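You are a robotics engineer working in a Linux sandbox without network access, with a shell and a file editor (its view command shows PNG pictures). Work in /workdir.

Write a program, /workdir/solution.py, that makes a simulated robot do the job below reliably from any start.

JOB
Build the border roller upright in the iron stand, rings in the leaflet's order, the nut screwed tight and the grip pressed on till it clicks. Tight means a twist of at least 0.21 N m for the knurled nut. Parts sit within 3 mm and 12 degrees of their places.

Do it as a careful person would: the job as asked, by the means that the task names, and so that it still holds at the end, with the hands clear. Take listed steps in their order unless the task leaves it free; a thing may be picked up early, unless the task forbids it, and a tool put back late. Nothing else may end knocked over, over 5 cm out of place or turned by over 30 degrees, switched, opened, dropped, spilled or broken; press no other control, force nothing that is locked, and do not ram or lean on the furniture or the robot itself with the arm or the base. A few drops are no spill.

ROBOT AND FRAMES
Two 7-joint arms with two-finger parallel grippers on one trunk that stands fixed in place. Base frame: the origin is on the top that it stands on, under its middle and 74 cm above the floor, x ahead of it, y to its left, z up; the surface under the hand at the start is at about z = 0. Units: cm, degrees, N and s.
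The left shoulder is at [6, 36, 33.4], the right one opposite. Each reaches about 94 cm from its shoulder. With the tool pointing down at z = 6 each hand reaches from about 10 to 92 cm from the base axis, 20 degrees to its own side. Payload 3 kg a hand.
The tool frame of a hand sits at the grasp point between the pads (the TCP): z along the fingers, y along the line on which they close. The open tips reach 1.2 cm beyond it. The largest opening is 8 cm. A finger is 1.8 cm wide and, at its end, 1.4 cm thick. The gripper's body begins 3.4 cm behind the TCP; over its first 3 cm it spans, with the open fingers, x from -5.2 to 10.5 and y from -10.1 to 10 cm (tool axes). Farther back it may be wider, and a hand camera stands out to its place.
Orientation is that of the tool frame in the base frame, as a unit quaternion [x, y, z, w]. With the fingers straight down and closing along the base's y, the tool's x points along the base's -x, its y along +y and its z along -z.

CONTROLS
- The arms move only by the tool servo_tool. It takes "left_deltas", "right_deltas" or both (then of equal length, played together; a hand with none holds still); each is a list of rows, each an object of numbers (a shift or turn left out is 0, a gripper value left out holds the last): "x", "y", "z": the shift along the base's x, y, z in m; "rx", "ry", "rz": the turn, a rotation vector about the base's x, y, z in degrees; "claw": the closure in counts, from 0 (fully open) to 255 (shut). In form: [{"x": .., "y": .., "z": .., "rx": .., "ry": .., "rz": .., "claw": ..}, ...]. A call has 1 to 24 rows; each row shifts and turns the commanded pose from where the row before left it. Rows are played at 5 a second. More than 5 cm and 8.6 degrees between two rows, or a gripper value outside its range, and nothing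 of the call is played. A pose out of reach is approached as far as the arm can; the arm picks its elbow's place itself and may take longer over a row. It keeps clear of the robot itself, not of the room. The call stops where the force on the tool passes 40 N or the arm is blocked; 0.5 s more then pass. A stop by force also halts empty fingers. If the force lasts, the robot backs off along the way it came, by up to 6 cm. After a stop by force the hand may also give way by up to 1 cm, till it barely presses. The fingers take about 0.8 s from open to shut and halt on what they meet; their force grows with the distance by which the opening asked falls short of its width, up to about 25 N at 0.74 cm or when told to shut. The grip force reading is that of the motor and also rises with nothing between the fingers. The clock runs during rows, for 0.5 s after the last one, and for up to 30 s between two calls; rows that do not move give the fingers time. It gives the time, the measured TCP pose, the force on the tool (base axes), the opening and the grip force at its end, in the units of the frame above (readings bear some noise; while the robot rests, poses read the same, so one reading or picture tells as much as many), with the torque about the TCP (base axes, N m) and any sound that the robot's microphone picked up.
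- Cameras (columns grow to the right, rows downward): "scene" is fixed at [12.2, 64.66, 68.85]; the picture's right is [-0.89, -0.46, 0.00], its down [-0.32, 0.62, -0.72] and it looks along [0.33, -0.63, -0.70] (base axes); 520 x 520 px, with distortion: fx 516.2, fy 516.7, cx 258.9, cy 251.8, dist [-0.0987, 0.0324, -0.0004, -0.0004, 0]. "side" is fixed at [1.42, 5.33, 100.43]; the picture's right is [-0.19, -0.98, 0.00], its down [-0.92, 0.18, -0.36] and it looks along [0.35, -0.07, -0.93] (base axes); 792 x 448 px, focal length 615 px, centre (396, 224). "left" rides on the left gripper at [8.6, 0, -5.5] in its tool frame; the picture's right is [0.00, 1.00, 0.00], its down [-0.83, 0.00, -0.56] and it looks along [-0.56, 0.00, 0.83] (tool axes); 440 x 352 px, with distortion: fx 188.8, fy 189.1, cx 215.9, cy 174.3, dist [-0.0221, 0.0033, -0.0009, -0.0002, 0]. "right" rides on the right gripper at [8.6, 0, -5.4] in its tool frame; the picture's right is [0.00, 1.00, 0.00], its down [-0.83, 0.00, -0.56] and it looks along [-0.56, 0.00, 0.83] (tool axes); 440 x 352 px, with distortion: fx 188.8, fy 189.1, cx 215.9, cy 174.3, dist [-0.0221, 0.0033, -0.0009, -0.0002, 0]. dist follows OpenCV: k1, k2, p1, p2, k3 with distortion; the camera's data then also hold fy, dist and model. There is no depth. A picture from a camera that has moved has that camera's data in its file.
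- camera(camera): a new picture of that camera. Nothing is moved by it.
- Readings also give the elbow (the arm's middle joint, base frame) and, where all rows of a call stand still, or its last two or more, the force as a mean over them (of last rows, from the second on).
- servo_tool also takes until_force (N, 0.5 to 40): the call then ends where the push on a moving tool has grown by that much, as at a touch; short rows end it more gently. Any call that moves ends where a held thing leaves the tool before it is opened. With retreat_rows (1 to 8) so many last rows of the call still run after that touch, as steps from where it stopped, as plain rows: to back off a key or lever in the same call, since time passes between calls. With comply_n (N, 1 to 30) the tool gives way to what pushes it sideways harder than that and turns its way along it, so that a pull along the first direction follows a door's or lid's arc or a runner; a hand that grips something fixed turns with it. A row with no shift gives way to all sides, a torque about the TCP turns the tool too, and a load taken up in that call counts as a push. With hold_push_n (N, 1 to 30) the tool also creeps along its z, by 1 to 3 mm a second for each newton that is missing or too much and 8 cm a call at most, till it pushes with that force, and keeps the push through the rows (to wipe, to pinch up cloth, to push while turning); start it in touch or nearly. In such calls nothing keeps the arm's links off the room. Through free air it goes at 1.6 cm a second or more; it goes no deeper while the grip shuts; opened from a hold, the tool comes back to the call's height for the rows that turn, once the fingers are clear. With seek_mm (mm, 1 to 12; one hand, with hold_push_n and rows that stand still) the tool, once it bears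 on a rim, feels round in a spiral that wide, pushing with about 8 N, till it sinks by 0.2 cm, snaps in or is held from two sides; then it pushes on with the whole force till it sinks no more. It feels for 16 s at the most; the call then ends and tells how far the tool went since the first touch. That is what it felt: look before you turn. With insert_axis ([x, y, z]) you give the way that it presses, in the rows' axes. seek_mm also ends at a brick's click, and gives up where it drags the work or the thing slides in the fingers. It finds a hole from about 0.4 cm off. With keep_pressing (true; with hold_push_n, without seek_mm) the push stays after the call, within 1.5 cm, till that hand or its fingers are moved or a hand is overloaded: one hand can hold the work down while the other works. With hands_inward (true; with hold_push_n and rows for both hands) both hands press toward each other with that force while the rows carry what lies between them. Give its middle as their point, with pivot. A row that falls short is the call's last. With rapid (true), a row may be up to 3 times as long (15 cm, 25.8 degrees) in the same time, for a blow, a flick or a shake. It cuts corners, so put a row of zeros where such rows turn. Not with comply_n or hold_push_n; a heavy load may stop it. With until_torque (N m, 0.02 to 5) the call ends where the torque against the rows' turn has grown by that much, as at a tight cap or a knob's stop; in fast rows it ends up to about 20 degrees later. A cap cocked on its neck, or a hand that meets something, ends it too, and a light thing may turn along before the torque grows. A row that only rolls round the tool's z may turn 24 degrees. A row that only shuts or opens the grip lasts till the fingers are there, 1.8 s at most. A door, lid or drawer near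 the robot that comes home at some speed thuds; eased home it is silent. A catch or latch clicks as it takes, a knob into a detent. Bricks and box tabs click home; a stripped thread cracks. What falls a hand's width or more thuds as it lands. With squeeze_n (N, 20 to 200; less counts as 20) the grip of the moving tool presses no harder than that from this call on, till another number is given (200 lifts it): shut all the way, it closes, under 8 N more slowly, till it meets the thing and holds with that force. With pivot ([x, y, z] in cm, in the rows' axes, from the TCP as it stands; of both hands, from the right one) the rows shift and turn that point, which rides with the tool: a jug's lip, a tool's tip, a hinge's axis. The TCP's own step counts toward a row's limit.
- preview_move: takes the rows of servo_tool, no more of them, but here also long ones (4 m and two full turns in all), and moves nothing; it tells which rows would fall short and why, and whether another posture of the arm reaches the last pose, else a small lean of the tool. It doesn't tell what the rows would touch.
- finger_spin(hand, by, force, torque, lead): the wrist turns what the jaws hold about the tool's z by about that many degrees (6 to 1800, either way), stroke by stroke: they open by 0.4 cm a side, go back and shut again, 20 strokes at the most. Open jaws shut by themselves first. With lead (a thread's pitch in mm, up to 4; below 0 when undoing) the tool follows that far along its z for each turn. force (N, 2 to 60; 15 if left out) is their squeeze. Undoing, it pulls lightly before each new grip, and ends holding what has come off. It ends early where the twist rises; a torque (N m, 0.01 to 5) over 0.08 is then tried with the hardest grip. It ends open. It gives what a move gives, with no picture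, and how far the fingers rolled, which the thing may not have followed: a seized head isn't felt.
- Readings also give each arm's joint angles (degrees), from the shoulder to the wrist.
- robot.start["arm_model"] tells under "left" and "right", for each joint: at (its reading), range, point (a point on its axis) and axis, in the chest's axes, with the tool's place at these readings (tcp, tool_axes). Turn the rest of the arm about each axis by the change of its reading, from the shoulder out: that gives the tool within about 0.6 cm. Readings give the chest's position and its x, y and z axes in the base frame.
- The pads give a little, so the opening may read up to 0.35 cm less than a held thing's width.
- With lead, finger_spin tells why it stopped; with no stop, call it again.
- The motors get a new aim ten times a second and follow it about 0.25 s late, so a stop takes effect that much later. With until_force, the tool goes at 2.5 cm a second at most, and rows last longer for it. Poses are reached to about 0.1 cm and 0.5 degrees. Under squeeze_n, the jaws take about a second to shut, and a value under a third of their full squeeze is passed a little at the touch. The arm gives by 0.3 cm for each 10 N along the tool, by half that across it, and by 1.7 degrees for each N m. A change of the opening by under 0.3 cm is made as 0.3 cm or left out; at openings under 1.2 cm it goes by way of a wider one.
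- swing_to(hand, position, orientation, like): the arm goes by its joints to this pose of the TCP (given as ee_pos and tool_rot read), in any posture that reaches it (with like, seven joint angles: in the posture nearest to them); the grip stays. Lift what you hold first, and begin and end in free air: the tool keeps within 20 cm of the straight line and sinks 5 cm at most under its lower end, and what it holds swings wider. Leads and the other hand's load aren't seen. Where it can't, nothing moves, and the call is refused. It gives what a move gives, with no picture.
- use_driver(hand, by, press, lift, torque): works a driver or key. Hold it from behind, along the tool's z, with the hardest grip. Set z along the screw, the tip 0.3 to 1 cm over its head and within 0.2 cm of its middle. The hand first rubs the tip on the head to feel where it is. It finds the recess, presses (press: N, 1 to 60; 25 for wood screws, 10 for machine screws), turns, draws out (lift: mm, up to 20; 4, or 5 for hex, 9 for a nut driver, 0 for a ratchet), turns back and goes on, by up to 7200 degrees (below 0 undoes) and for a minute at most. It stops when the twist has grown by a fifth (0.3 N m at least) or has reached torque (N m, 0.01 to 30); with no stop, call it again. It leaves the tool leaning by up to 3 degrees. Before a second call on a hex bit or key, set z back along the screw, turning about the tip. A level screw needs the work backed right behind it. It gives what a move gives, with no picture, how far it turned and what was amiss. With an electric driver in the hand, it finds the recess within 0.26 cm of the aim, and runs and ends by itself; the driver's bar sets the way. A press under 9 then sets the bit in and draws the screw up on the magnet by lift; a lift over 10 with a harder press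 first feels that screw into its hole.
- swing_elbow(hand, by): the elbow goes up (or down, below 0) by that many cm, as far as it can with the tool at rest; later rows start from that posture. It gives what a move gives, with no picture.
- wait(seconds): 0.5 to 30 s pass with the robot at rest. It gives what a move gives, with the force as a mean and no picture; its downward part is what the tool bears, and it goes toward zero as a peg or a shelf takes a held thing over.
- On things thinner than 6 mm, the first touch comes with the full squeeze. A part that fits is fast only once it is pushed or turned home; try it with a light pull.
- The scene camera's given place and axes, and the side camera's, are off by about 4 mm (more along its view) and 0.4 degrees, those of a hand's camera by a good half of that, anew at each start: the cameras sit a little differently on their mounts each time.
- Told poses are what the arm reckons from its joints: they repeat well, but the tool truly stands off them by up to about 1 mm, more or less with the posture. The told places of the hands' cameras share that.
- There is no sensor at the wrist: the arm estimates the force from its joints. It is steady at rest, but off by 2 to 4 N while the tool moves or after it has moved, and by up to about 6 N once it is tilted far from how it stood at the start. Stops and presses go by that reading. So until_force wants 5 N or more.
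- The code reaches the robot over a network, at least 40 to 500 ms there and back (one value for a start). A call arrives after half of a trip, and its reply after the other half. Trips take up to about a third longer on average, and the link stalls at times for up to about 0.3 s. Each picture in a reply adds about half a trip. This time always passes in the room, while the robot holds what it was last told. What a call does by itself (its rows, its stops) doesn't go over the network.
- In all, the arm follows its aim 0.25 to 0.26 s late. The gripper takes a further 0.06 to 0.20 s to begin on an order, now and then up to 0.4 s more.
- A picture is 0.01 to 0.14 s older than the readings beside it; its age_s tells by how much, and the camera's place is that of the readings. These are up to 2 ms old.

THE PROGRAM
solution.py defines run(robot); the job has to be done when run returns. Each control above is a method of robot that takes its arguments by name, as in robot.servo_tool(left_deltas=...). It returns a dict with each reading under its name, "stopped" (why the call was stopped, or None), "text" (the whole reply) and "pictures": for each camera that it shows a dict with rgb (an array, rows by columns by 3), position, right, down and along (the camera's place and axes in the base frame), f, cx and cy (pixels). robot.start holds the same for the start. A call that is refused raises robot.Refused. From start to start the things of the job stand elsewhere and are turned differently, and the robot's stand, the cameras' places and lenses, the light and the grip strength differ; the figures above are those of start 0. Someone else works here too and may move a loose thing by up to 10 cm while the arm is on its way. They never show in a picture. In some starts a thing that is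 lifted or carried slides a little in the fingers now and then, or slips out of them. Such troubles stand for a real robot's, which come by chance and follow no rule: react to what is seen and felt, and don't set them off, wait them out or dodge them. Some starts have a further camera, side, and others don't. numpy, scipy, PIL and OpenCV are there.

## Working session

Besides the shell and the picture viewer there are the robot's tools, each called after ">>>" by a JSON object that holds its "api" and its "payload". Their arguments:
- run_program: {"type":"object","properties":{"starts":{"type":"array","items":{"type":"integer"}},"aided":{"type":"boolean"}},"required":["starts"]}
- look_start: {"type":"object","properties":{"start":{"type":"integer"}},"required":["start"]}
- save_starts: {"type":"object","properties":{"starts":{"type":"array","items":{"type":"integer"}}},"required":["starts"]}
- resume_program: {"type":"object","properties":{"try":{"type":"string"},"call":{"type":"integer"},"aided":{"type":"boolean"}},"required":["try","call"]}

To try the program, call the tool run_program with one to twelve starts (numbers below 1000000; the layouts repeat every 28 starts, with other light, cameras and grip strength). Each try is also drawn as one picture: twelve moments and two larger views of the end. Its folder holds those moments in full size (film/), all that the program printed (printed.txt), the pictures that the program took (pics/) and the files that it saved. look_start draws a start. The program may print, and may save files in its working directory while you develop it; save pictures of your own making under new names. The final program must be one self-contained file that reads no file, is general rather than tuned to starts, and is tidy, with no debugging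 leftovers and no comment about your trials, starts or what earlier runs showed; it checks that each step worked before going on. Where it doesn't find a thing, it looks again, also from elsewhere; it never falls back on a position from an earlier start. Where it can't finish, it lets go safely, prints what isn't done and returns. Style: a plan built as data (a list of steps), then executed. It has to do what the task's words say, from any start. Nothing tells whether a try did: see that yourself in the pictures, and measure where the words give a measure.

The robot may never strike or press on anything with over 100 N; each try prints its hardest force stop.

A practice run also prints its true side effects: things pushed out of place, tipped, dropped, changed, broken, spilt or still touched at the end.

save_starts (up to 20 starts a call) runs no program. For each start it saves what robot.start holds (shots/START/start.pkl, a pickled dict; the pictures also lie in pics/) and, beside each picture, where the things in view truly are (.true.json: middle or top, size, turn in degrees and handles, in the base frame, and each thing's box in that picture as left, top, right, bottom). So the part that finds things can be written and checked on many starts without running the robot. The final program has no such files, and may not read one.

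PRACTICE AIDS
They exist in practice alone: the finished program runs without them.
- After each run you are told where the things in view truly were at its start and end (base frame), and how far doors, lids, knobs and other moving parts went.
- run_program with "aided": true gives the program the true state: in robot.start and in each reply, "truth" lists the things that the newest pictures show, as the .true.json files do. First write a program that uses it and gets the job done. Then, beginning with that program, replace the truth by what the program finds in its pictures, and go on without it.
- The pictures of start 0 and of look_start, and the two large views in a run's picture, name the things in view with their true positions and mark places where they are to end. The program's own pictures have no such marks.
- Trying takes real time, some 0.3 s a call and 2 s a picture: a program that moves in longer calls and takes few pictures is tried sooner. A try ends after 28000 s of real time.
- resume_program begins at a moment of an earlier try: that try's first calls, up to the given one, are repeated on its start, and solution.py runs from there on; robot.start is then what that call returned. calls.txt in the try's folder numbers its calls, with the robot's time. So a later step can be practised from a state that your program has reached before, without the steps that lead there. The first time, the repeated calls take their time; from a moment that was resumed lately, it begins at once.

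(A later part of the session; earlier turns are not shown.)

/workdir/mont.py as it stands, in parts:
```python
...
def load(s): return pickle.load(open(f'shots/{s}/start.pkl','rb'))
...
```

View /workdir/tmp/side_0.png

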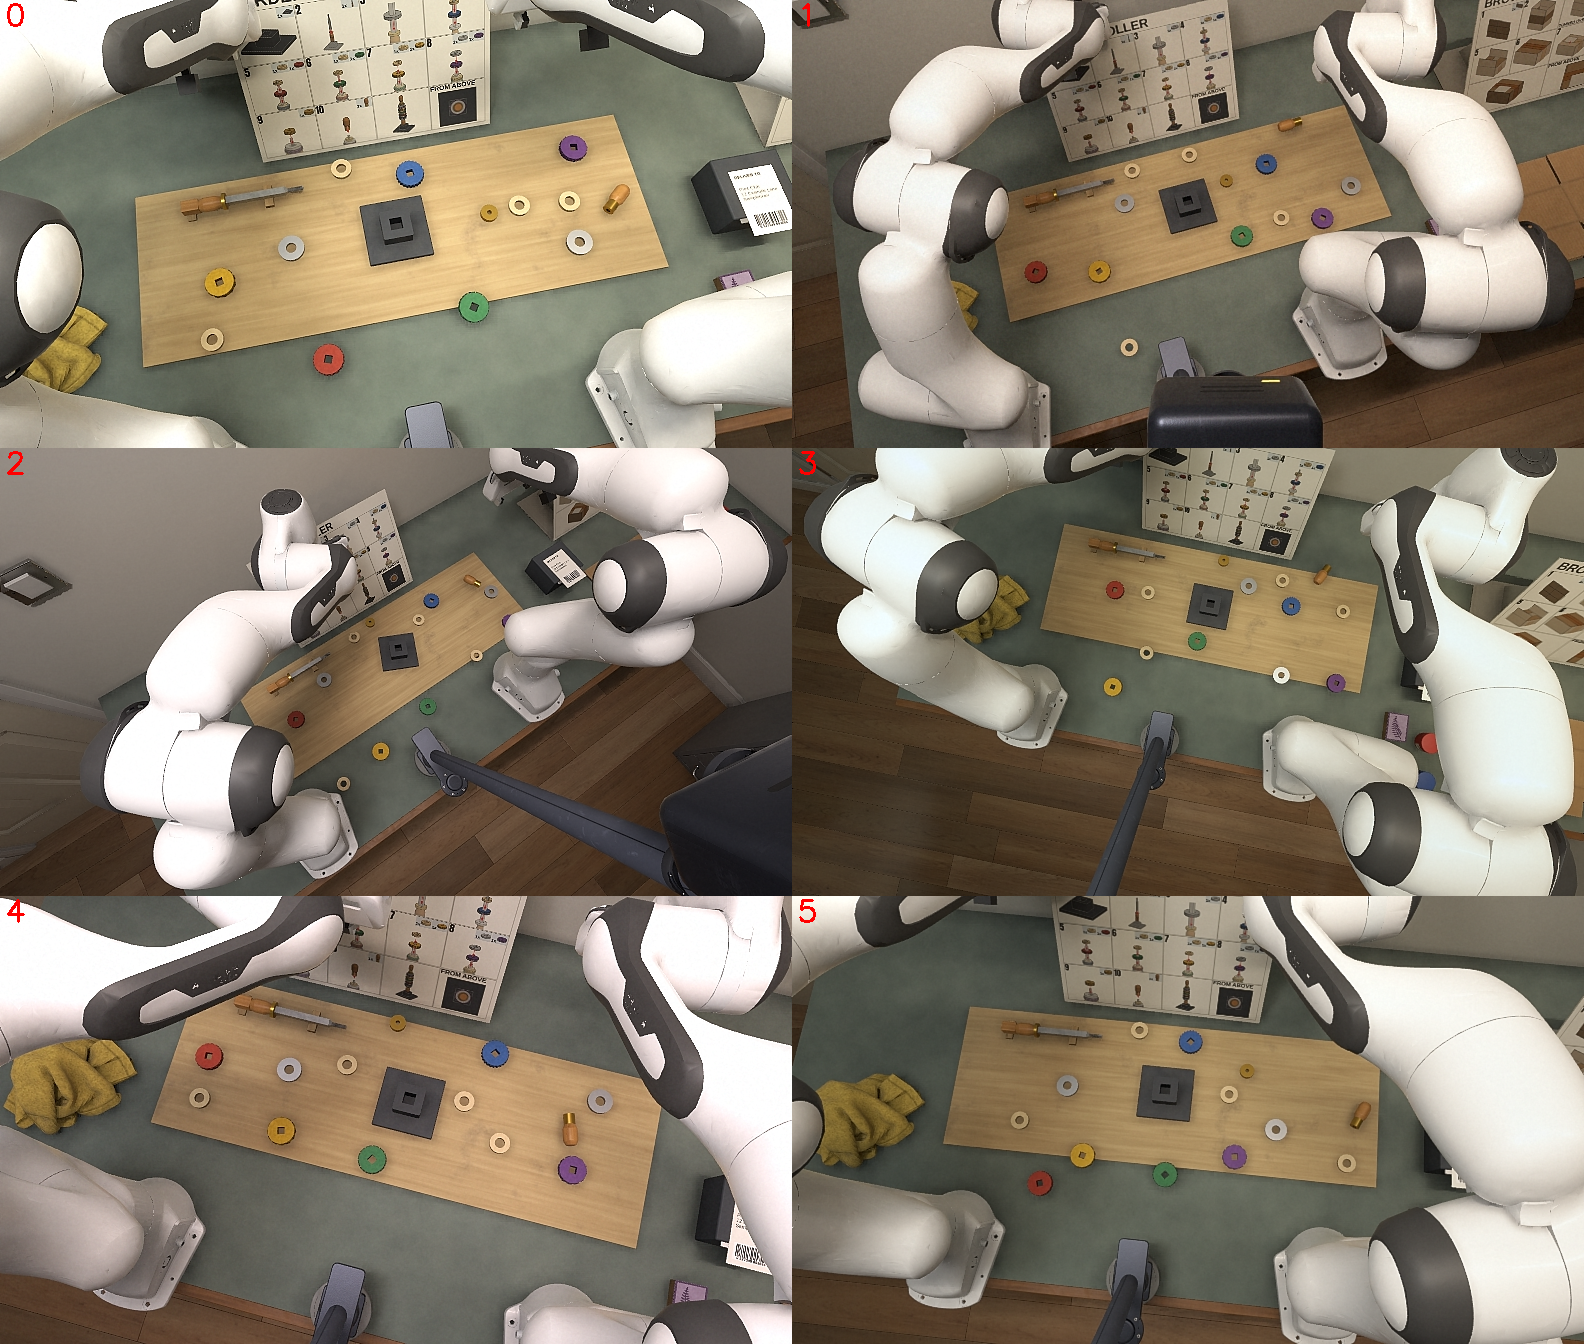

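View /workdir/tmp/scene_0.png

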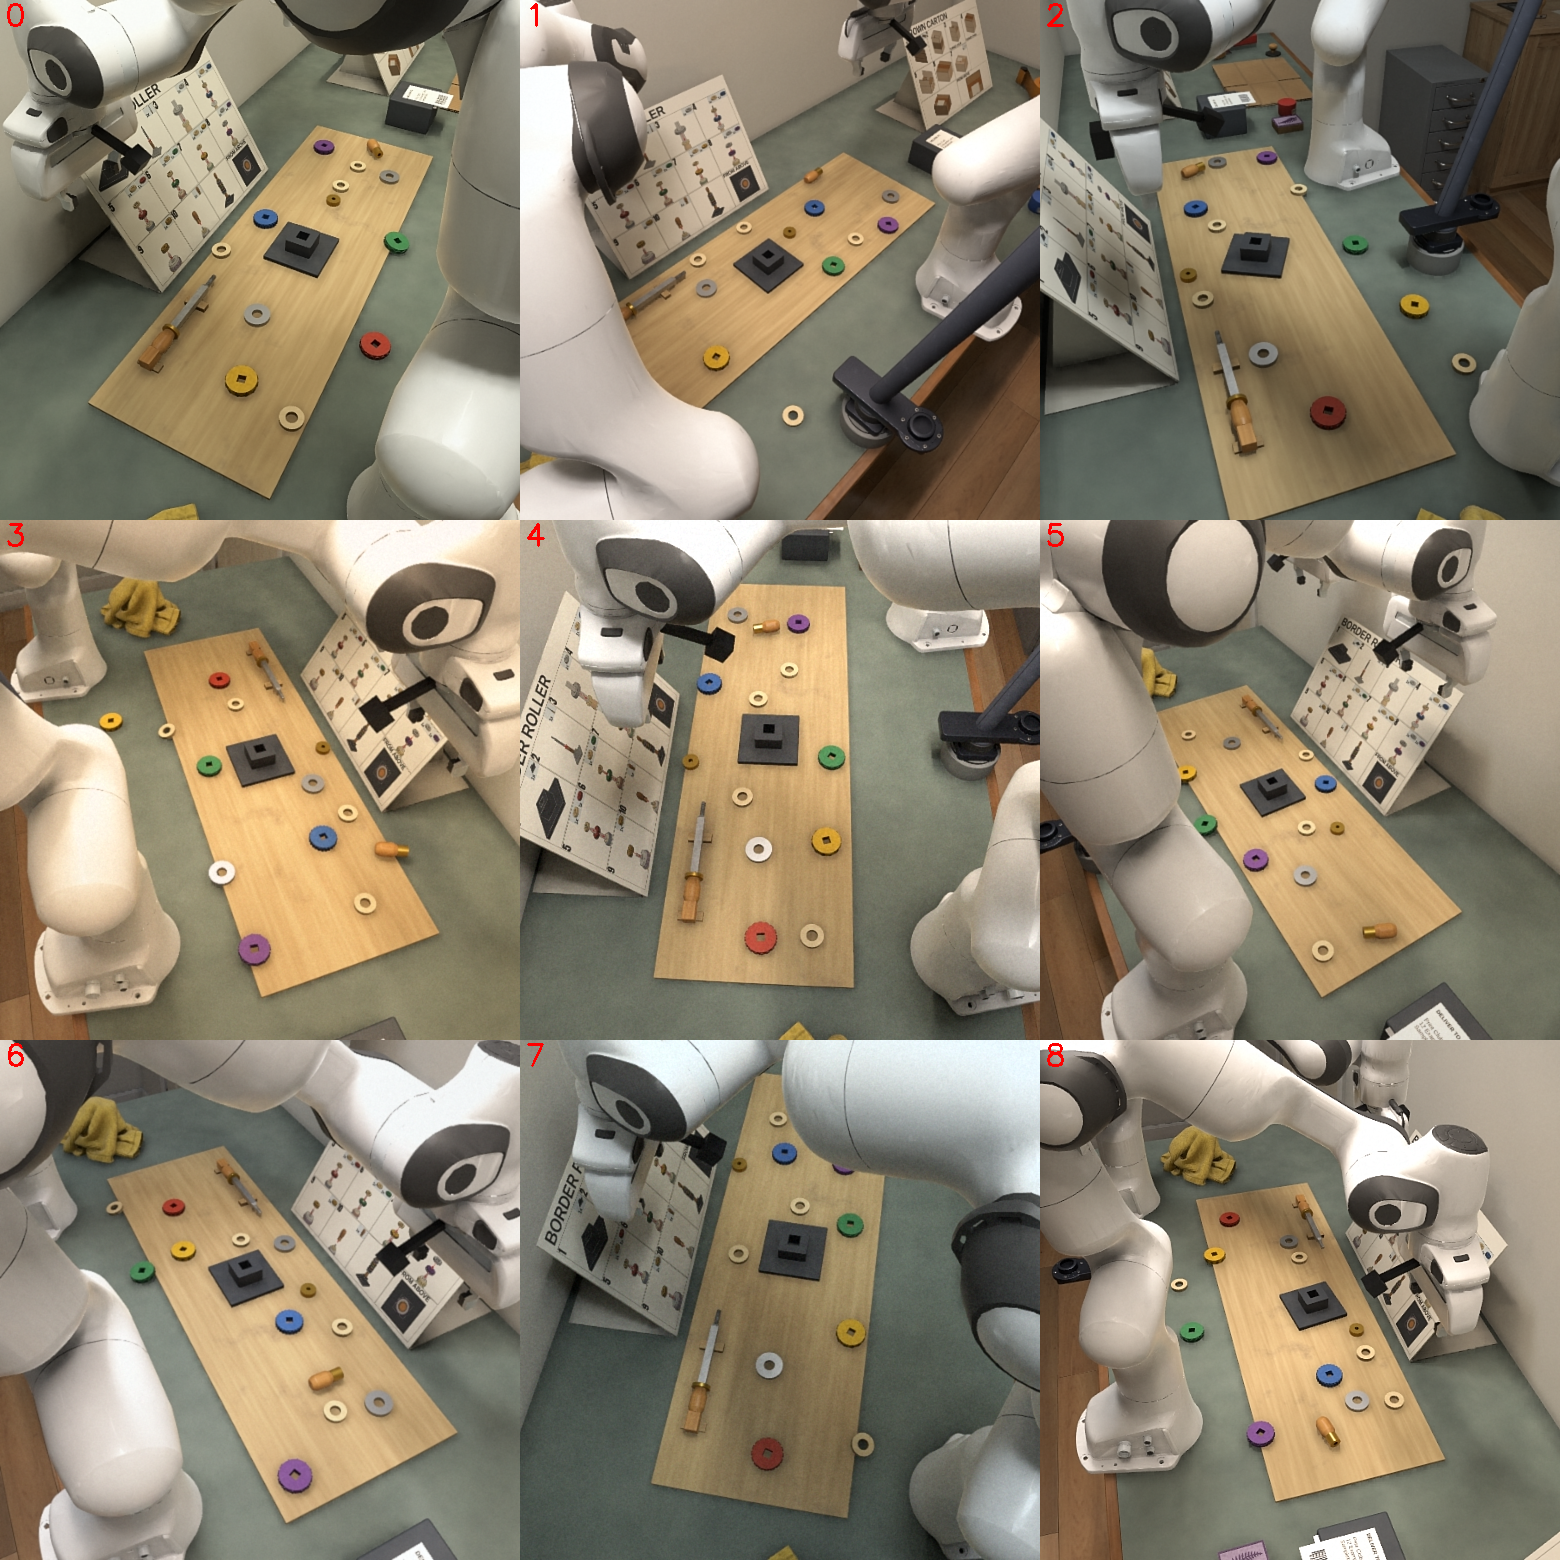

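```bash
cd /workdir; cat > lay.py <<'E'
import json,glob,pickle,os
import numpy as np
def things(s):
    th={}
    for f in glob.glob(f'/workdir/shots/{s}/pics/*.true.json'):
        for t in json.load(open(f))['things']:
            th[(t['name'],tuple(t['centre']))]=t
    return [t for k,t in sorted(th.items())]
if __name__=='__main__':
  import matplotlib
E
python3 - <<'E'
from lay import things
import collections, numpy as np
al=collections.defaultdict(list)
for s in range(28):
    T=things(s)
    g=lambda n:[t for t in T if t['name']==n][0]
    f=lambda t:f"{t['centre'][0]:5.1f},{t['centre'][1]:6.1f} y{t['yaw']:5.0f}"
    print(s,len(T),'stand',f(g('iron stand')),'| spindle',f(g('roller spindle')),'| leaflet',f(g('border roller leaflet')),'| grip',f(g('wooden grip')),g('wooden grip')['tilt'],'| tilted',[(t['name'][:8],t['tilt']) for t in T if t['tilt'] not in (0,90)])
    for t in T: al[t['name']].append(t['centre'])
for n,v in al.items():
    v=np.array(v);print(n,len(v),v.min(0),v.max(0))
E
```

```text
0 16 stand  37.0,  -2.0 y  -90 | spindle  47.5,  23.0 y  -97 | leaflet  64.2,  -2.0 y  -90 | grip  35.1, -40.6 y  129 90 | tilted [('leaf rin', 12)]
1 16 stand  37.0, -12.0 y  -90 | spindle  47.5,  13.0 y  -97 | leaflet  65.2,  -9.3 y  -90 | grip  50.1, -41.0 y  -88 90 | tilted []
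2 16 stand  31.6, -10.0 y -115 | spindle  42.5,  18.0 y -100 | leaflet  59.2,  -7.0 y  -90 | grip  38.0, -43.2 y -155 90 | tilted []
3 16 stand  37.4,  -6.2 y  -90 | spindle  48.1,  18.7 y -101 | leaflet  64.6,  -4.9 y  -91 | grip  51.6, -34.4 y  -25 90 | tilted [('wooden s', 15)]
4 16 stand  37.0,  -2.0 y  -90 | spindle  47.5,  23.0 y -100 | leaflet  64.8,   8.5 y  -89 | grip  39.2, -30.7 y   15 90 | tilted []
5 16 stand  37.0,  -2.0 y  -90 | spindle  47.5,  23.0 y  -96 | leaflet  64.4,   0.7 y  -91 | grip  36.2, -41.9 y  154 90 | tilted [('leaf rin', 8)]
6 16 stand  37.0,  -2.0 y  -90 | spindle  47.5,  23.0 y  -99 | leaflet  64.4,  -8.6 y  -90 | grip  38.4, -28.9 y   -1 90 | tilted [('leaf rin', 8), ('wooden s', 11)]
7 16 stand  37.0,  -2.0 y  -90 | spindle  47.5,  23.0 y  -96 | leaflet  64.1,  -2.8 y  -88 | grip  30.4, -38.7 y  152 90 | tilted [('metal fl', 10), ('wooden s', 13)]
8 16 stand  40.3, -14.1 y    8 | spindle  47.5,  13.0 y -115 | leaflet  64.3, -12.6 y  -91 | grip  33.9, -46.0 y  -78 90 | tilted []
9 16 stand  40.4,  -9.9 y   97 | spindle  47.5,  13.0 y -112 | leaflet  64.1, -15.4 y  -91 | grip  29.0, -39.4 y  143 90 | tilted [('wooden s', 17)]
10 16 stand  45.1, -10.9 y   -8 | spindle  47.5,  13.0 y -132 | leaflet  64.3, -15.6 y  -90 | grip  47.6, -47.5 y  -16 90 | tilted []
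11 16 stand  46.6,   4.2 y   -6 | spindle  48.3,  23.0 y -131 | leaflet  64.2,  -3.3 y  -90 | grip  32.6, -25.5 y  127 90 | tilted [('leaf rin', 10), ('metal fl', 12)]
12 16 stand  37.0,   3.0 y  -90 | spindle  47.5,  28.0 y  -95 | leaflet  64.0,  -2.7 y  -89 | grip  29.2, -11.7 y  -60 90 | tilted []
13 16 stand  37.0,  -2.0 y  -90 | spindle  47.5,  23.0 y -100 | leaflet  63.9,  -1.7 y  -89 | grip  53.4, -31.0 y  -62 95 | tilted [('wooden g', 95)]
14 16 stand  32.0,   3.0 y  -90 | spindle  42.5,  28.0 y  -95 | leaflet  59.3,   5.3 y  -89 | grip  22.1, -35.5 y   44 90 | tilted [('diamond ', 13)]
15 16 stand  37.0,  -2.0 y  -90 | spindle  47.5,  23.0 y  -98 | leaflet  64.1,  -4.6 y  -91 | grip  31.1, -30.0 y   99 90 | tilted []
16 16 stand  36.8,   4.7 y  -89 | spindle  47.1,  29.8 y  -99 | leaflet  64.2,   2.5 y  -90 | grip  56.8, -26.2 y    2 90 | tilted [('wooden s', 16)]
17 16 stand  31.7,  -3.6 y  -70 | spindle  42.5,  23.0 y -100 | leaflet  59.8,  -2.2 y  -89 | grip  33.5, -38.7 y   26 90 | tilted [('wooden s', 15)]
18 16 stand  37.2,  -2.6 y  -90 | spindle  47.5,  22.5 y  -97 | leaflet  64.8,  -2.1 y  -89 | grip  36.5, -41.2 y  126 90 | tilted [('dot ring', 12)]
19 16 stand  37.0,  -2.0 y  -90 | spindle  47.5,  23.0 y  -98 | leaflet  64.2,  -2.0 y  -90 | grip  53.5, -29.0 y   41 79 | tilted [('metal fl', 15), ('wooden g', 79)]
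20 16 stand  37.7,  -2.9 y  -90 | spindle  48.0,  22.2 y  -97 | leaflet  64.7,  -5.3 y  -91 | grip  28.9, -38.7 y    5 90 | tilted []
21 16 stand  42.7, -14.9 y   -2 | spindle  47.5,  13.0 y -127 | leaflet  64.2, -12.0 y  -90 | grip  48.7, -44.0 y  -62 90 | tilted [('diamond ', 10)]
22 16 stand  36.9, -11.3 y  -91 | spindle  48.0,  13.4 y  -96 | leaflet  64.5,  -8.6 y  -89 | grip  35.9, -49.0 y   42 90 | tilted [('cross ri', 12)]
23 16 stand  42.4,   6.7 y   -2 | spindle  42.5,  28.0 y -140 | leaflet  59.2,   3.0 y  -90 | grip  37.5, -33.7 y  156 90 | tilted [('leaf rin', 8), ('metal fl', 11)]
24 16 stand  39.0,  -6.2 y -165 | spindle  42.5,  18.0 y -129 | leaflet  59.2,  -5.5 y  -90 | grip  31.3, -36.3 y  153 90 | tilted [('wooden s', 20)]
25 16 stand  37.0, -12.0 y  -90 | spindle  47.5,  13.0 y -100 | leaflet  64.5, -11.1 y  -90 | grip  35.2, -49.5 y  -33 90 | tilted [('metal fl', 16), ('wooden s', 11)]
26 16 stand  36.9,   0.1 y  -28 | spindle  47.5,  23.0 y  -98 | leaflet  64.2,  -2.0 y  -90 | grip  35.5, -16.5 y   -7 90 | tilted []
27 16 stand  45.3,   4.4 y   76 | spindle  47.5,  28.0 y -133 | leaflet  64.2,   3.0 y  -90 | grip  55.2, -21.0 y   17 90 | tilted []
bar ring 28 [ 33.  -34.4   1.2] [49.7  7.5  1.2]
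border roller leaflet 28 [ 59.2 -15.6  13.3] [65.2  8.5 13.3]
cross ring 28 [ 20.1 -49.8   1.1] [ 48.8 -13.1   1.2]
diamond ring 28 [9.7 0.  0.6] [33.4 32.8  1.2]
dot ring 28 [8.9 6.  0.6] [36.9 40.6  1.2]
iron stand 28 [ 31.6 -14.9   2.5] [46.6  6.7  2.5]
knurled nut 28 [ 37.  -28.2   1.1] [51.  11.8  1.1]
leaf ring 28 [ 12.7 -21.6   0.6] [36.1  8.4  1.2]
metal flange 56 [ 15.9 -49.5   0.8] [52.1 25.5  1. ]
roller spindle 28 [42.5 13.   2.2] [48.3 29.8  2.2]
wooden grip 28 [ 22.1 -49.5   1.3] [ 56.8 -11.7   1.9]
wooden spacer 112 [  8.1 -50.9   0.4] [50.7 43.5  1. ]
```

>>> {"api": "look_start", "payload": {"start": 4}}

```text
clock: 0.0
left_ee_pos: [50.03, 14.54, 35.61]
left_tool_rot: [0.0, 1.0, 0.0, 0.0]
left_force: [0.0, 0.0, 0.0]
left_moment: [0.0, 0.0, 0.0]
left_width: 8.0
left_finger_force: 0.0
left_joint angles: [20.1, -11.0, 5.6, 127.3, 1.2, 63.7, 25.1]
left_elbow: [7.71, 34.47, 66.01]
right_ee_pos: [55.17, -29.0, 31.61]
right_tool_rot: [0.0, 1.0, 0.0, 0.0]
right_force: [0.0, 0.0, 0.0]
right_moment: [0.0, 0.0, 0.0]
right_width: 8.0
right_finger_force: 0.1
right_joint angles: [4.5, -7.7, 3.6, 129.9, 0.5, 57.7, 7.7]
right_elbow: [9.9, -35.19, 65.79]
chest position: [-0.0, 0.01, 33.4]
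chest axes: [[1.0, 0.0, 0.0], [0.0, 1.0, 0.0], [0.0, 0.0, 1.0]]
pictures: runs/003_start4/pics/000_scene.png, runs/003_start4/pics/000_right.png, runs/003_start4/pics/000_left.png, runs/003_start4/pics/000_side.png
```

```bash
cd /workdir; python3 - <<'E'
import pickle,cv2,numpy as np,json
ims=[]
for s in (0,3,5,12,15,26,19,20):
    p=pickle.load(open(f'shots/{s}/start.pkl','rb'))['pictures']['side']
    t=[t for t in json.load(open(f'shots/{s}/pics/000_side.true.json'))['things'] if 'border' in t['name']][0]
    l,tp,r,b=t['box']
    im=p['rgb'][tp:b,l:r]
    im=cv2.resize(im,(780,480),interpolation=cv2.INTER_CUBIC)
    cv2.putText(im,str(s),(5,25),0,1,(255,0,0),2)
    ims.append(im)
cv2.imwrite('tmp/a.png',np.vstack([np.hstack(ims[i:i+2]) for i in range(0,8,2)])[...,::-1])
E
```

```text
(no output)
```

View /workdir/tmp/a.png

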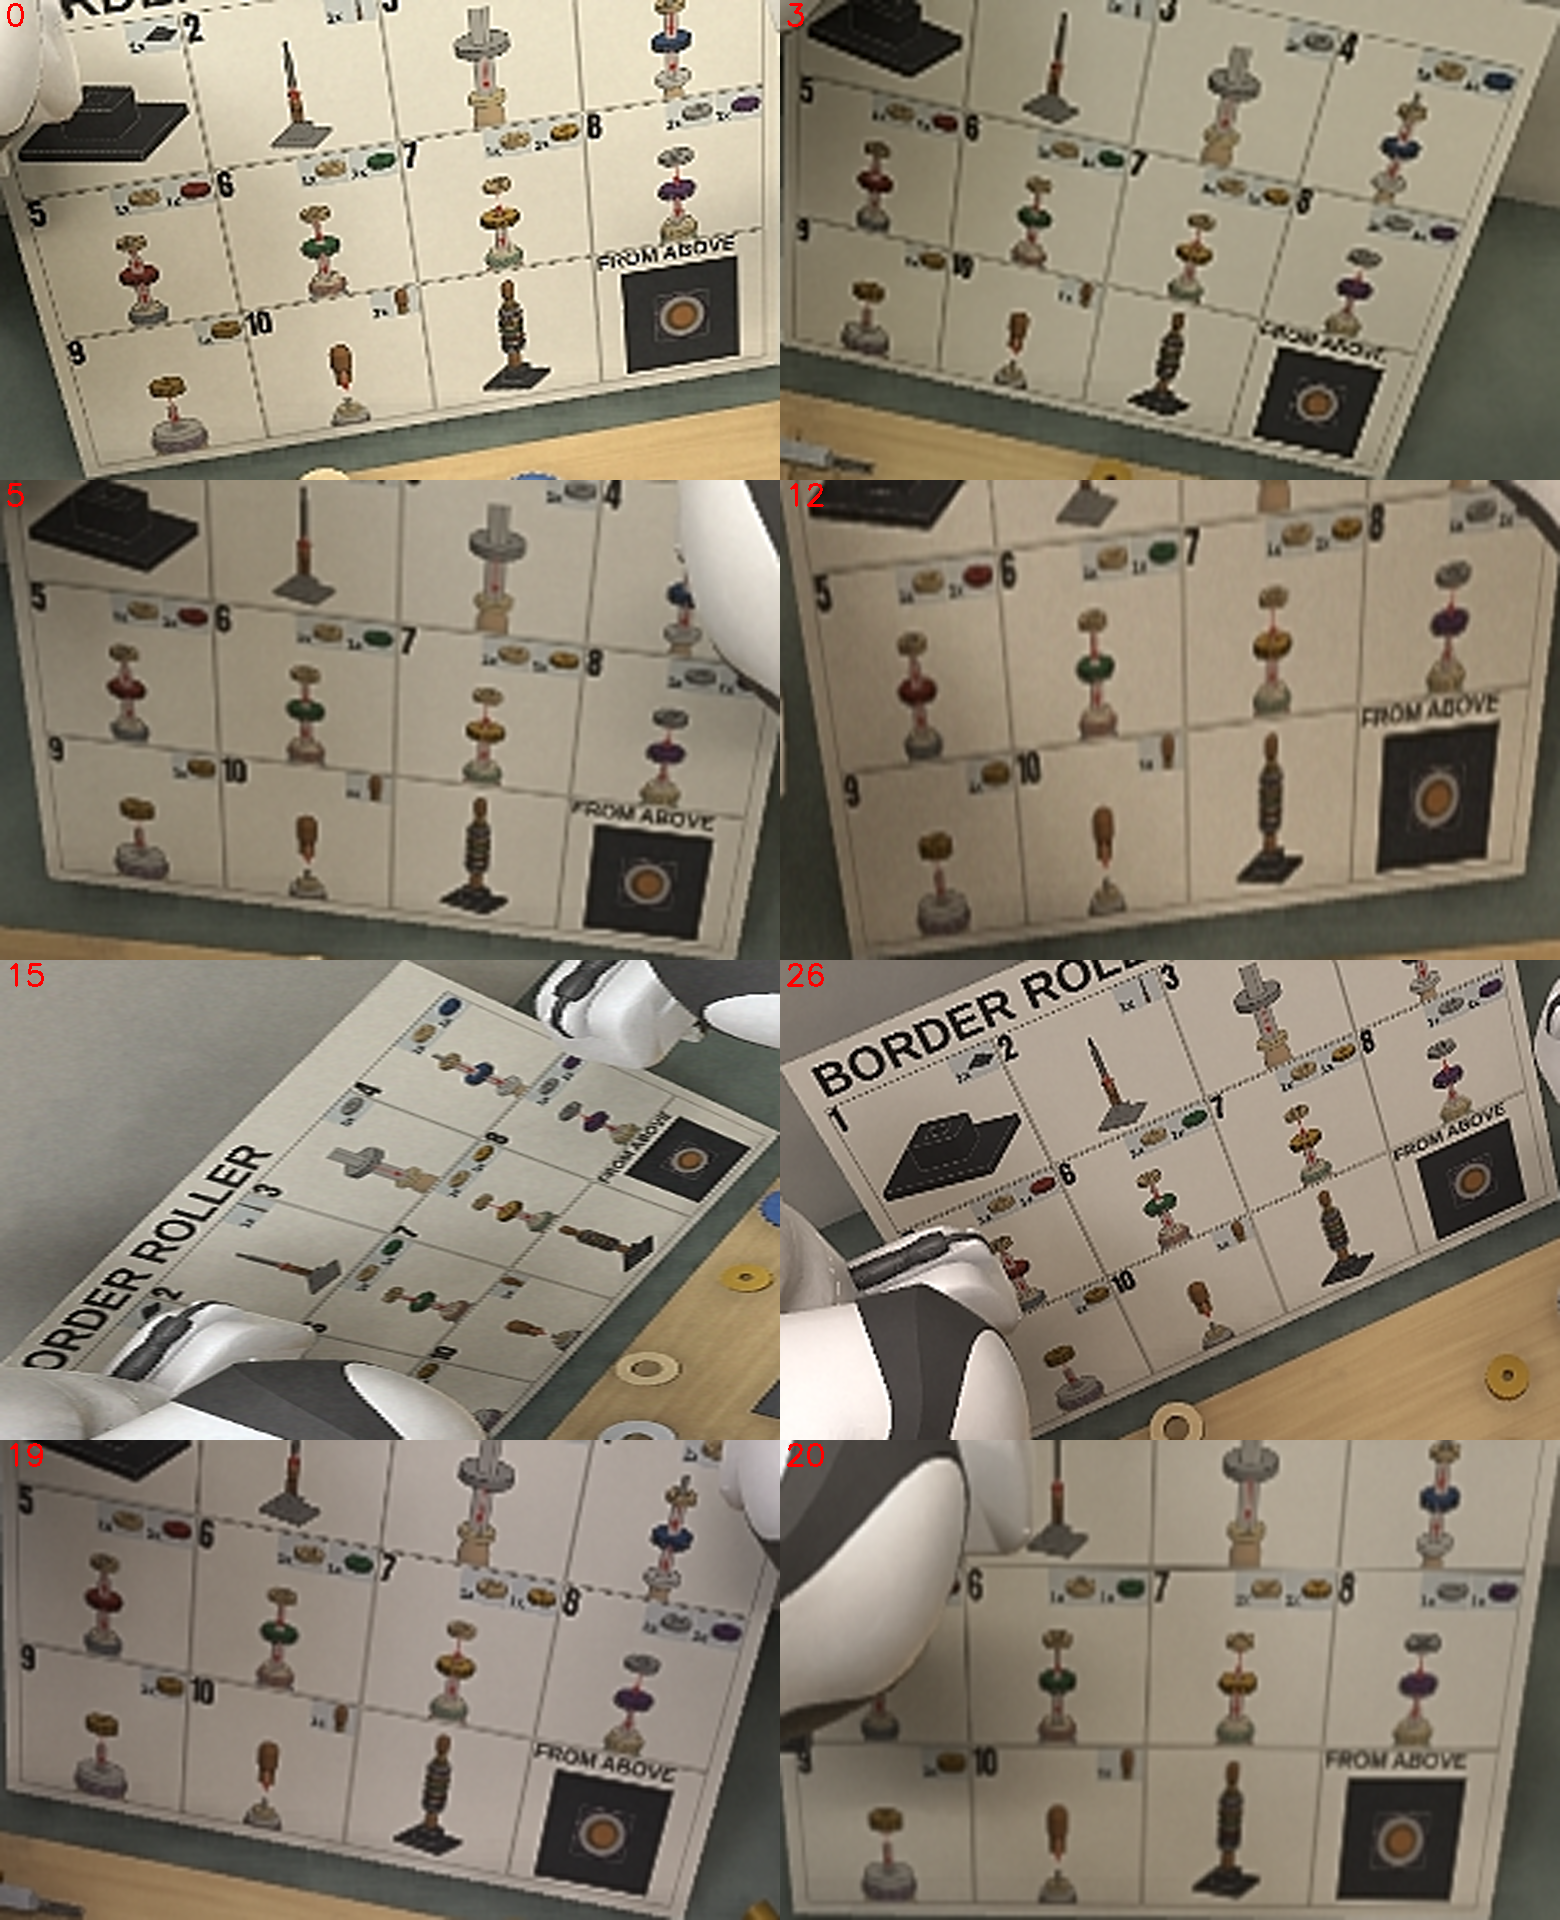

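```bash
cd /workdir; cat > xlib.py <<'E'
import numpy as np, pickle, time, os, sys
from scipy.spatial.transform import Rotation as Rot
def rz(a): return Rot.from_euler('z',a,degrees=True).as_matrix()
def ry(a): return Rot.from_euler('y',a,degrees=True).as_matrix()
def rx(a): return Rot.from_euler('x',a,degrees=True).as_matrix()
DOWN=np.diag([-1.,1,-1])
class X:
    def __init__(s,robot):
        s.r=robot; s.last=robot.start; s.n=0; s.log=[]
    def pose(s,h): return np.array(s.last[h+'_ee_pos'],float),Rot.from_quat(s.last[h+'_tool_rot']).as_matrix()
    def call(s,name,**k):
        t=time.time()
        s.last=getattr(s.r,name)(**k); return s.last
    def move(s,h,p=None,R=None,claw=None,step=4.,turn=8.,hold=1,verbose=True,**k):
        p0,R0=s.pose(h)
        p=p0 if p is None else np.array(p,float); R=R0 if R is None else R
        rv=Rot.from_matrix(R@R0.T).as_rotvec(degrees=True); d=p-p0
        n=int(max(1,np.ceil(np.linalg.norm(d)/step),np.ceil(np.linalg.norm(rv)/turn)))
        row=dict(zip(('x','y','z','rx','ry','rz'),map(float,np.r_[d/100/n,rv/n])))
        rows=[dict(row) for _ in range(n)]+[{'x':0.} for _ in range(hold)]
        if claw is not None: rows[0]['claw']=claw
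        for i in range(0,len(rows),24):
            r=s.call('servo_tool',**{h+'_deltas':rows[i:i+24]},**k)
            if r['stopped']: break
        p1,R1=s.pose(h)
        if verbose: print(h,'t',r['clock'],'to',p.round(2),'err',(p1-p).round(2),'%.2f'%np.degrees(Rot.from_matrix(R1@R.T).magnitude()),'F',r[h+'_force'],'w',r[h+'_width'],'stop',r['stopped'],'q',r[h+'_joint angles'],list(r['pictures']))
        return r
    def pic(s,c,tag=''):
        r=s.call('camera',camera=c)
        d={k:v for k,v in r.items()}; d['tag']=tag; d['cam']=c
        s.log.append(d); return r
    def save(s): pickle.dump(s.log,open('log.pkl','wb'))
    def view(s,h,target,dist,yaw,pitch,tag=''):
        "camera looks at target from dist; pitch 0: tool straight down"
        R=rz(yaw)@ry(pitch)@DOWN
        cam=np.array(target)-dist*(R@np.array([-.564,0,.826]))
        s.move(h,cam-R@np.array([8.6,0,-5.5]),R); return s.pic(h,tag)
E
cat > e1.py <<'E'
def run(robot):
    x=X(robot); print(os.getcwd(),sys.path, robot.start.keys())
    T={}
    for t in robot.start['truth']: T.setdefault(t['name'],[]).append(t)
    print(robot.start['truth'])
    r=x.move('left',[40,30,30]); print(r['text'],r.keys())
    r=x.pic('left'); print(r['text'],r.keys())
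    x.move('right',[35,-30,30])
    sp=np.array(T['roller spindle'][0]['centre'])
    def at(h,cam,yaw,pitch,tag):
        R=rz(yaw)@ry(pitch)@DOWN
        x.move(h,np.array(cam)-R@np.array([8.6,0,-5.5]),R); x.pic(h,tag)
    for dy in (7,0,-7):
        at('left',sp+[-2+dy*.12,dy,12],0,0,'sp%d'%dy)
        at('left',sp+[-8+dy*.12,dy,9],0,0,'spb%d'%dy)
    at('left',[35,28,25],0,0,'l')
    x.pic('scene');x.pic('side')
    at('left',[33,16,11],0,0,'flange')
    at('left',[30,28.5,11],0,0,'ring')
    at('left',[30,30,30],0,0,'l')
    at('right',[30,-18.4,25],0,0,'r')
    at('right',[34,-21,10],0,0,'nut')
    at('right',[31,-39,11],0,0,'grip')
    at('right',[31,-39,11],-50,0,'grip2')
    at('right',[31,-20,25],0,0,'r')
    at('right',[35,-2,15],0,0,'stand')
    at('right',[29,-2,14],0,0,'stand2')
    x.pic('scene');x.pic('side')
    at('right',[42,-2,30],0,-20,'leaf')
    for y in (-12,8):
        at('right',[45,y,18],0,-10,'leaf')
        at('right',[50,y,29],0,-10,'leaf')
    x.save()
E
cat xlib.py e1.py > solution.py
```

```text
(no output)
```

>>> {"api": "run_program", "payload": {"starts": [0], "aided": true}}

```text
start 0: the program crashed; ended at 2 s after 2 calls; force stops 0; side effects: none; picture: runs/004_start0/film.png
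truly, at the start (base frame, cm): iron stand middle [37.0, -2.0, 2.5], turned -90.0 degrees; roller spindle middle [47.5, 23.0, 2.2], turned -97.0 degrees; metal flange middle [37.2, 16.1, 1.0], turned -170.0 degrees; bar ring middle [46.9, -6.4, 1.2], turned 97.0 degrees; wooden spacer middle [24.2, 30.6, 1.0], turned -148.0 degrees; dot ring middle [17.6, 12.8, 0.6], turned 71.0 degrees; wooden spacer middle [50.3, 5.4, 1.0], turned -49.0 degrees; leaf ring middle [21.4, -11.9, 1.1], turned 56.0 degrees; wooden spacer middle [36.5, -32.7, 1.0], turned -91.0 degrees; diamond ring middle [33.4, 28.5, 1.2], turned -77.0 degrees; wooden spacer middle [37.4, -23.9, 1.0], turned 81.0 degrees; cross ring middle [46.3, -36.3, 1.2], turned 79.0 degrees; metal flange middle [28.9, -32.2, 1.0], turned -122.0 degrees; knurled nut middle [37.0, -18.4, 1.1], turned -1.0 degrees; wooden grip middle [35.1, -40.6, 1.9], turned 129.0 degrees; border roller leaflet middle [64.2, -2.0, 13.3], turned -90.0 degrees
truly, at the end (base frame, cm): iron stand middle [37.0, -2.0, 2.5], turned -90.0 degrees; roller spindle middle [47.5, 23.0, 2.2], turned -97.0 degrees; metal flange middle [37.2, 16.1, 1.0], turned -170.0 degrees; bar ring middle [46.9, -6.4, 1.2], turned 97.0 degrees; wooden spacer middle [24.2, 30.6, 1.0], turned -148.0 degrees; dot ring middle [17.6, 12.8, 0.6], turned 71.0 degrees; wooden spacer middle [50.3, 5.4, 1.0], turned -49.0 degrees; leaf ring middle [21.4, -11.9, 1.1], turned 56.0 degrees; wooden spacer middle [36.5, -32.7, 1.0], turned -91.0 degrees; diamond ring middle [33.4, 28.5, 1.2], turned -77.0 degrees; wooden spacer middle [37.4, -23.9, 1.0], turned 81.0 degrees; cross ring middle [46.3, -36.3, 1.2], turned 79.0 degrees; metal flange middle [28.9,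 -32.2, 1.0], turned -122.0 degrees; knurled nut middle [37.0, -18.4, 1.1], turned -1.0 degrees; wooden grip middle [35.1, -40.6, 1.9], turned 129.0 degrees; border roller leaflet middle [64.2, -2.0, 13.3], turned -90.0 degrees
.2, 1.0], 'size': [4.4, 4.4, 0.8], 'yaw': -122.0, 'tilt': 0, 'foot_top_z': [0.6, 1.4]}, {'name': 'knurled nut', 'centre': [37.0, -18.4, 1.1], 'size': [3.0, 3.0, 1.0], 'yaw': -1.0, 'tilt': 0, 'foot_top_z': [0.6, 1.6]}, {'name': 'wooden grip', 'centre': [35.1, -40.6, 1.9], 'size': [2.6, 2.6, 5.6], 'yaw': 129.0, 'tilt': 90, 'foot_top_z': [0.6, 3.2]}, {'name': 'border roller leaflet', 'centre': [64.2, -2.0, 13.3], 'size': [42.0, 19.3, 26.5], 'yaw': -90.0, 'tilt': 0, 'foot_top_z': [0.0, 26.5]}]
left t 2.0 to [40. 30. 30.] err [-0.05 -0.03 -0.06] 0.11 F [1.0, -0.9, -1.2] w 8.0 stop None q [7.5, -34.8, 2.5, 156.9, 1.7, 57.8, 8.7] []
clock: 2.0
left_ee_pos: [39.95, 29.97, 29.94]
left_tool_rot: [0.0, 1.0, 0.0, 0.001]
left_force: [1.0, -0.9, -1.2]
left_moment: [0.02, 0.2, 0.04]
left_width: 8.0
left_finger_force: 0.1
left_joint angles: [7.5, -34.8, 2.5, 156.9, 1.7, 57.8, 8.7]
left_elbow: [-5.2, 37.11, 64.09]
right_ee_pos: [49.87, -25.61, 35.72]
right_tool_rot: [0.0, 1.0, 0.0, 0.0]
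right_force: [-0.4, 0.4, -0.7]
right_moment: [-0.01, -0.01, 0.03]
right_width: 8.0
right_finger_force: 0.1
right_joint angles: [4.8, -18.0, 7.9, 134.0, 2.7, 63.8, 11.1]
right_elbow: [3.9, -35.01, 65.99]
left joints allow a turn about the tool's z of: [270.0, -160.0]
chest position: [0.0, 0.02, 33.4]
chest axes: [[1.0, 0.0002, 0.0], [-0.0002, 1.0, 0.0], [0.0, 0.0, 1.0]] dict_keys(['stopped', 'text', 'clock', 'left_ee_pos', 'left_tool_rot', 'left_force', 'left_moment', 'left_width', 'left_finger_force', 'left_joint angles', 'left_elbow', 'right_ee_pos', 'right_tool_rot', 'right_force', 'right_moment', 'right_width', 'right_finger_force', 'right_joint angles', 'right_elbow', "left joints allow a turn about the tool's z of", 'chest position', 'chest axes', 'truth', 'pictures'])
taken dict_keys(['stopped', 'text', 'taken', 'truth', 'pictures'])
Traceback (most recent call last):
  File "solution.py", line 45, in run
    x.move('right',[35,-30,30])
    ~~~~~~^^^^^^^^^^^^^^^^^^^^^
  File "solution.py", line 15, in move
    p0,R0=s.pose(h)
          ~~~~~~^^^
  File "solution.py", line 10, in pose
    def pose(s,h): return np.array(s.last[h+'_ee_pos'],float),Rot.from_quat(s.last[h+'_tool_rot']).as_matrix()
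                                   ~~~~~~^^^^^^^^^^^^^
KeyError: 'right_ee_pos'
```

```bash
cd /workdir; sed -i 's/s.last=getattr(s.r,name)(\*\*k); return s.last/r=getattr(s.r,name)(**k); s.last={**s.last,**r}; return s.last/' xlib.py; sed -i "s/    print(robot.start\['truth'\])//; s/print(r\['text'\],r.keys())/pass/" e1.py; cat xlib.py e1.py > solution.py; ls -R runs/004_start0 | head -30; head -c 300 runs/004_start0/printed.txt; cat runs/004_start0/calls.txt
```

```text
runs/004_start0:
calls.txt
film
film.png
pics
printed.txt
solution.py

runs/004_start0/film:
00_0s.png
01_0s.png
02_0s.png
03_0s.png
04_0s.png
05_0s.png
06_2s.png
07_2s.png
08_2s.png
09_2s.png
10_2s.png
11_2s.png

runs/004_start0/pics:
000_left.json
000_left.png
000_right.json
000_right.png
000_scene.json
000_scene.png
000_side.json
2 2.2 s camera
```

>>> {"api": "run_program", "payload": {"starts": [0], "aided": true}}

```text
start 0: the program ran to its end; ended at 49 s after 51 calls; force stops 0; side effects: none; picture: runs/005_start0/film.png
truly, at the start (base frame, cm): iron stand middle [37.0, -2.0, 2.5], turned -90.0 degrees; roller spindle middle [47.5, 23.0, 2.2], turned -97.0 degrees; metal flange middle [37.2, 16.1, 1.0], turned -170.0 degrees; bar ring middle [46.9, -6.4, 1.2], turned 97.0 degrees; wooden spacer middle [24.2, 30.6, 1.0], turned -148.0 degrees; dot ring middle [17.6, 12.8, 0.6], turned 71.0 degrees; wooden spacer middle [50.3, 5.4, 1.0], turned -49.0 degrees; leaf ring middle [21.4, -11.9, 1.1], turned 56.0 degrees; wooden spacer middle [36.5, -32.7, 1.0], turned -91.0 degrees; diamond ring middle [33.4, 28.5, 1.2], turned -77.0 degrees; wooden spacer middle [37.4, -23.9, 1.0], turned 81.0 degrees; cross ring middle [46.3, -36.3, 1.2], turned 79.0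 degrees; metal flange middle [28.9, -32.2, 1.0], turned -122.0 degrees; knurled nut middle [37.0, -18.4, 1.1], turned -1.0 degrees; wooden grip middle [35.1, -40.6, 1.9], turned 129.0 degrees; border roller leaflet middle [64.2, -2.0, 13.3], turned -90.0 degrees
truly, at the end (base frame, cm): iron stand middle [37.0, -2.0, 2.5], turned -90.0 degrees; roller spindle middle [47.5, 23.0, 2.2], turned -97.0 degrees; metal flange middle [37.2, 16.1, 1.0], turned -170.0 degrees; bar ring middle [46.9, -6.4, 1.2], turned 97.0 degrees; wooden spacer middle [24.2, 30.6, 1.0], turned -148.0 degrees; dot ring middle [17.6, 12.8, 0.6], turned 71.0 degrees; wooden spacer middle [50.3, 5.4, 1.0], turned -49.0 degrees; leaf ring middle [21.4, -11.9, 1.1], turned 56.0 degrees; wooden spacer middle [36.5, -32.7, 1.0], turned -91.0 degrees; diamond ring middle [33.4, 28.5, 1.2], turned -77.0 degrees; wooden spacer middle [37.4, -23.9, 1.0], turned 81.0 degrees; cross ring middle [46.3, -36.3, 1.2], turned 79.0 degrees; metal flange middle [28.9, -32.2, 1.0], turned -122.0 degrees; knurled nut middle [37.0, -18.4, 1.1], turned -1.0 degrees; wooden grip middle [35.1, -40.6, 1.9], turned 129.0 degrees; border roller leaflet middle [64.2, -2.0, 13.3], turned -90.0 degrees
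47.26 16.    5.7 ] err [-0.04  0.03  0.  ] 0.00 F [1.2, 1.1, 2.2] w 8.0 stop None q [21.5, 18.7, 3.7, 144.4, -3.9, 17.0, 28.8] []
left t 16.3 to [43.6 28.  19.5] err [ 0.02 -0.02 -0.04] 0.34 F [-1.2, -0.7, 0.3] w 8.0 stop None q [12.0, -14.3, 0.1, 157.6, 0.1, 37.0, 11.9] []
left t 18.8 to [41.6 16.   5.5] err [ 0.05 -0.1   0.04] 0.16 F [0.7, 1.7, 1.1] w 8.0 stop None q [22.2, 14.4, 5.7, 153.3, -7.0, 12.4, 34.7] []
left t 20.7 to [38.6 28.5  5.5] err [-0.01  0.03  0.01] 0.26 F [0.9, -2.6, 0.5] w 8.0 stop None q [7.3, 8.0, 4.1, 166.3, -5.6, 5.7, 16.9] []
left t 22.8 to [38.6 30.  24.5] err [ 0.02  0.04 -0.03] 0.53 F [0.9, -2.6, -0.2] w 8.0 stop None q [5.3, -32.1, 5.6, 163.6, 3.9, 48.6, 7.0] []
right t 24.8 to [ 38.6 -18.4  19.5] err [ 0.   -0.01  0.07] 0.00 F [-1.2, -0.3, 1.9] w 8.0 stop None q [11.5, -17.9, 18.4, 160.1, 9.2, 37.3, 21.7] []
right t 26.7 to [ 42.6 -21.    4.5] err [-0.02 -0.07 -0.05] 0.00 F [-0.8, -0.7, 1.6] w 8.0 stop None q [8.4, 15.7, 10.1, 154.9, -16.0, 10.0, 33.9] []
right t 28.8 to [ 39.6 -39.    5.5] err [-0.07 -0.01  0.03] 0.11 F [-0.2, -0.3, -1.0] w 8.0 stop None q [-18.4, 8.3, 9.8, 165.6, -12.5, 6.3, 3.8] []
right t 31.3 to [ 36.53 -45.59   5.5 ] err [ 0.05 -0.02 -0.07] 0.19 F [-0.2, -0.5, 0.7] w 8.0 stop None q [-18.0, 6.9, 0.8, 168.5, 1.5, 4.7, 31.3] []
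right t 34.0 to [ 39.6 -20.   19.5] err [-0.03  0.04  0.09] 0.20 F [-0.6, -1.3, 0.2] w 8.0 stop None q [10.1, -17.5, 16.7, 159.8, 8.5, 37.2, 19.3] []
right t 36.3 to [43.6 -2.   9.5] err [ 0.04 -0.04  0.  ] 0.26 F [-0.2, -0.7, 0.5] w 8.0 stop None q [19.2, 19.2, 21.2, 135.5, -15.3, 27.4, 53.1] []
right t 37.8 to [37.6 -2.   8.5] err [-0.02 -0.04 -0.06] 0.26 F [0.0, -1.4, 1.0] w 8.0 stop None q [22.6, 15.9, 22.0, 143.7, -16.0, 22.4, 58.8] []
right t 40.7 to [51.96 -2.   27.77] err [0.03 0.06 0.06] 0.23 F [-0.9, -1.1, -0.4] w 8.0 stop None q [19.8, 1.8, 18.5, 129.7, -22.7, 34.7, 55.1] []
right t 42.8 to [ 54.42 -12.    14.08] err [-0.06 -0.04 -0.03] 0.51 F [-2.1, -0.5, 0.3] w 8.0 stop None q [12.1, 14.3, 13.4, 135.5, -19.1, 22.1, 42.0] []
right t 44.6 to [ 59.42 -12.    25.08] err [0.03 0.07 0.06] 0.34 F [-1.1, -0.7, -0.7] w 8.0 stop None q [9.4, 8.2, 15.8, 123.7, -10.4, 39.8, 32.7] []
right t 47.1 to [54.42  8.   14.08] err [ 0.02  0.02 -0.02] 0.29 F [-2.2, -0.8, 0.5] w 8.0 stop None q [26.8, 30.7, 17.3, 108.6, -25.5, 37.1, 60.9] []
right t 48.9 to [59.42  8.   25.08] err [ 0.02 -0.03  0.01] 0.37 F [-1.6, -0.7, -0.6] w 8.0 stop None q [24.1, 27.0, 19.3, 96.7, -19.6, 51.8, 52.2] []
```

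```bash
cd /workdir; cat > show.py <<'E'
import pickle,sys,cv2,numpy as np
def mont(ims,c,out='/workdir/tmp/a.png'):
    sh=max(i.shape[0] for i in ims),max(i.shape[1] for i in ims)
    ims=[cv2.copyMakeBorder(i,0,sh[0]-i.shape[0],0,sh[1]-i.shape[1],0) for i in ims]
    while len(ims)%c: ims.append(ims[0]*0)
    cv2.imwrite(out,np.vstack([np.hstack(ims[i:i+c]) for i in range(0,len(ims),c)])[...,::-1])
def lab(im,t):
    im=np.ascontiguousarray(im).copy(); cv2.putText(im,str(t),(4,16),0,.55,(255,0,255),2); return im
if __name__=='__main__':
    L=pickle.load(open(sys.argv[1]+'/log.pkl','rb'))
    if len(sys.argv)<3: print([(i,d['cam'],d['tag']) for i,d in enumerate(L)]); sys.exit()
    k=float(sys.argv[3]); c=int(sys.argv[4])
    mont([lab(cv2.resize(L[i]['pictures'][L[i]['cam']]['rgb'],None,fx=k,fy=k,interpolation=cv2.INTER_CUBIC),f"{i} {L[i]['tag']}") for i in eval(sys.argv[2])],c)
E
python3 show.py runs/005_start0; python3 show.py runs/005_start0 "[0,1,2,3,4,5,6,10,11]" 1.2 3
```

```text
[(0, 'left', ''), (1, 'left', 'sp7'), (2, 'left', 'spb7'), (3, 'left', 'sp0'), (4, 'left', 'spb0'), (5, 'left', 'sp-7'), (6, 'left', 'spb-7'), (7, 'left', 'l'), (8, 'scene', ''), (9, 'side', ''), (10, 'left', 'flange'), (11, 'left', 'ring'), (12, 'left', 'l'), (13, 'right', 'r'), (14, 'right', 'nut'), (15, 'right', 'grip'), (16, 'right', 'grip2'), (17, 'right', 'r'), (18, 'right', 'stand'), (19, 'right', 'stand2'), (20, 'scene', ''), (21, 'side', ''), (22, 'right', 'leaf'), (23, 'right', 'leaf'), (24, 'right', 'leaf'), (25, 'right', 'leaf'), (26, 'right', 'leaf')]
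```

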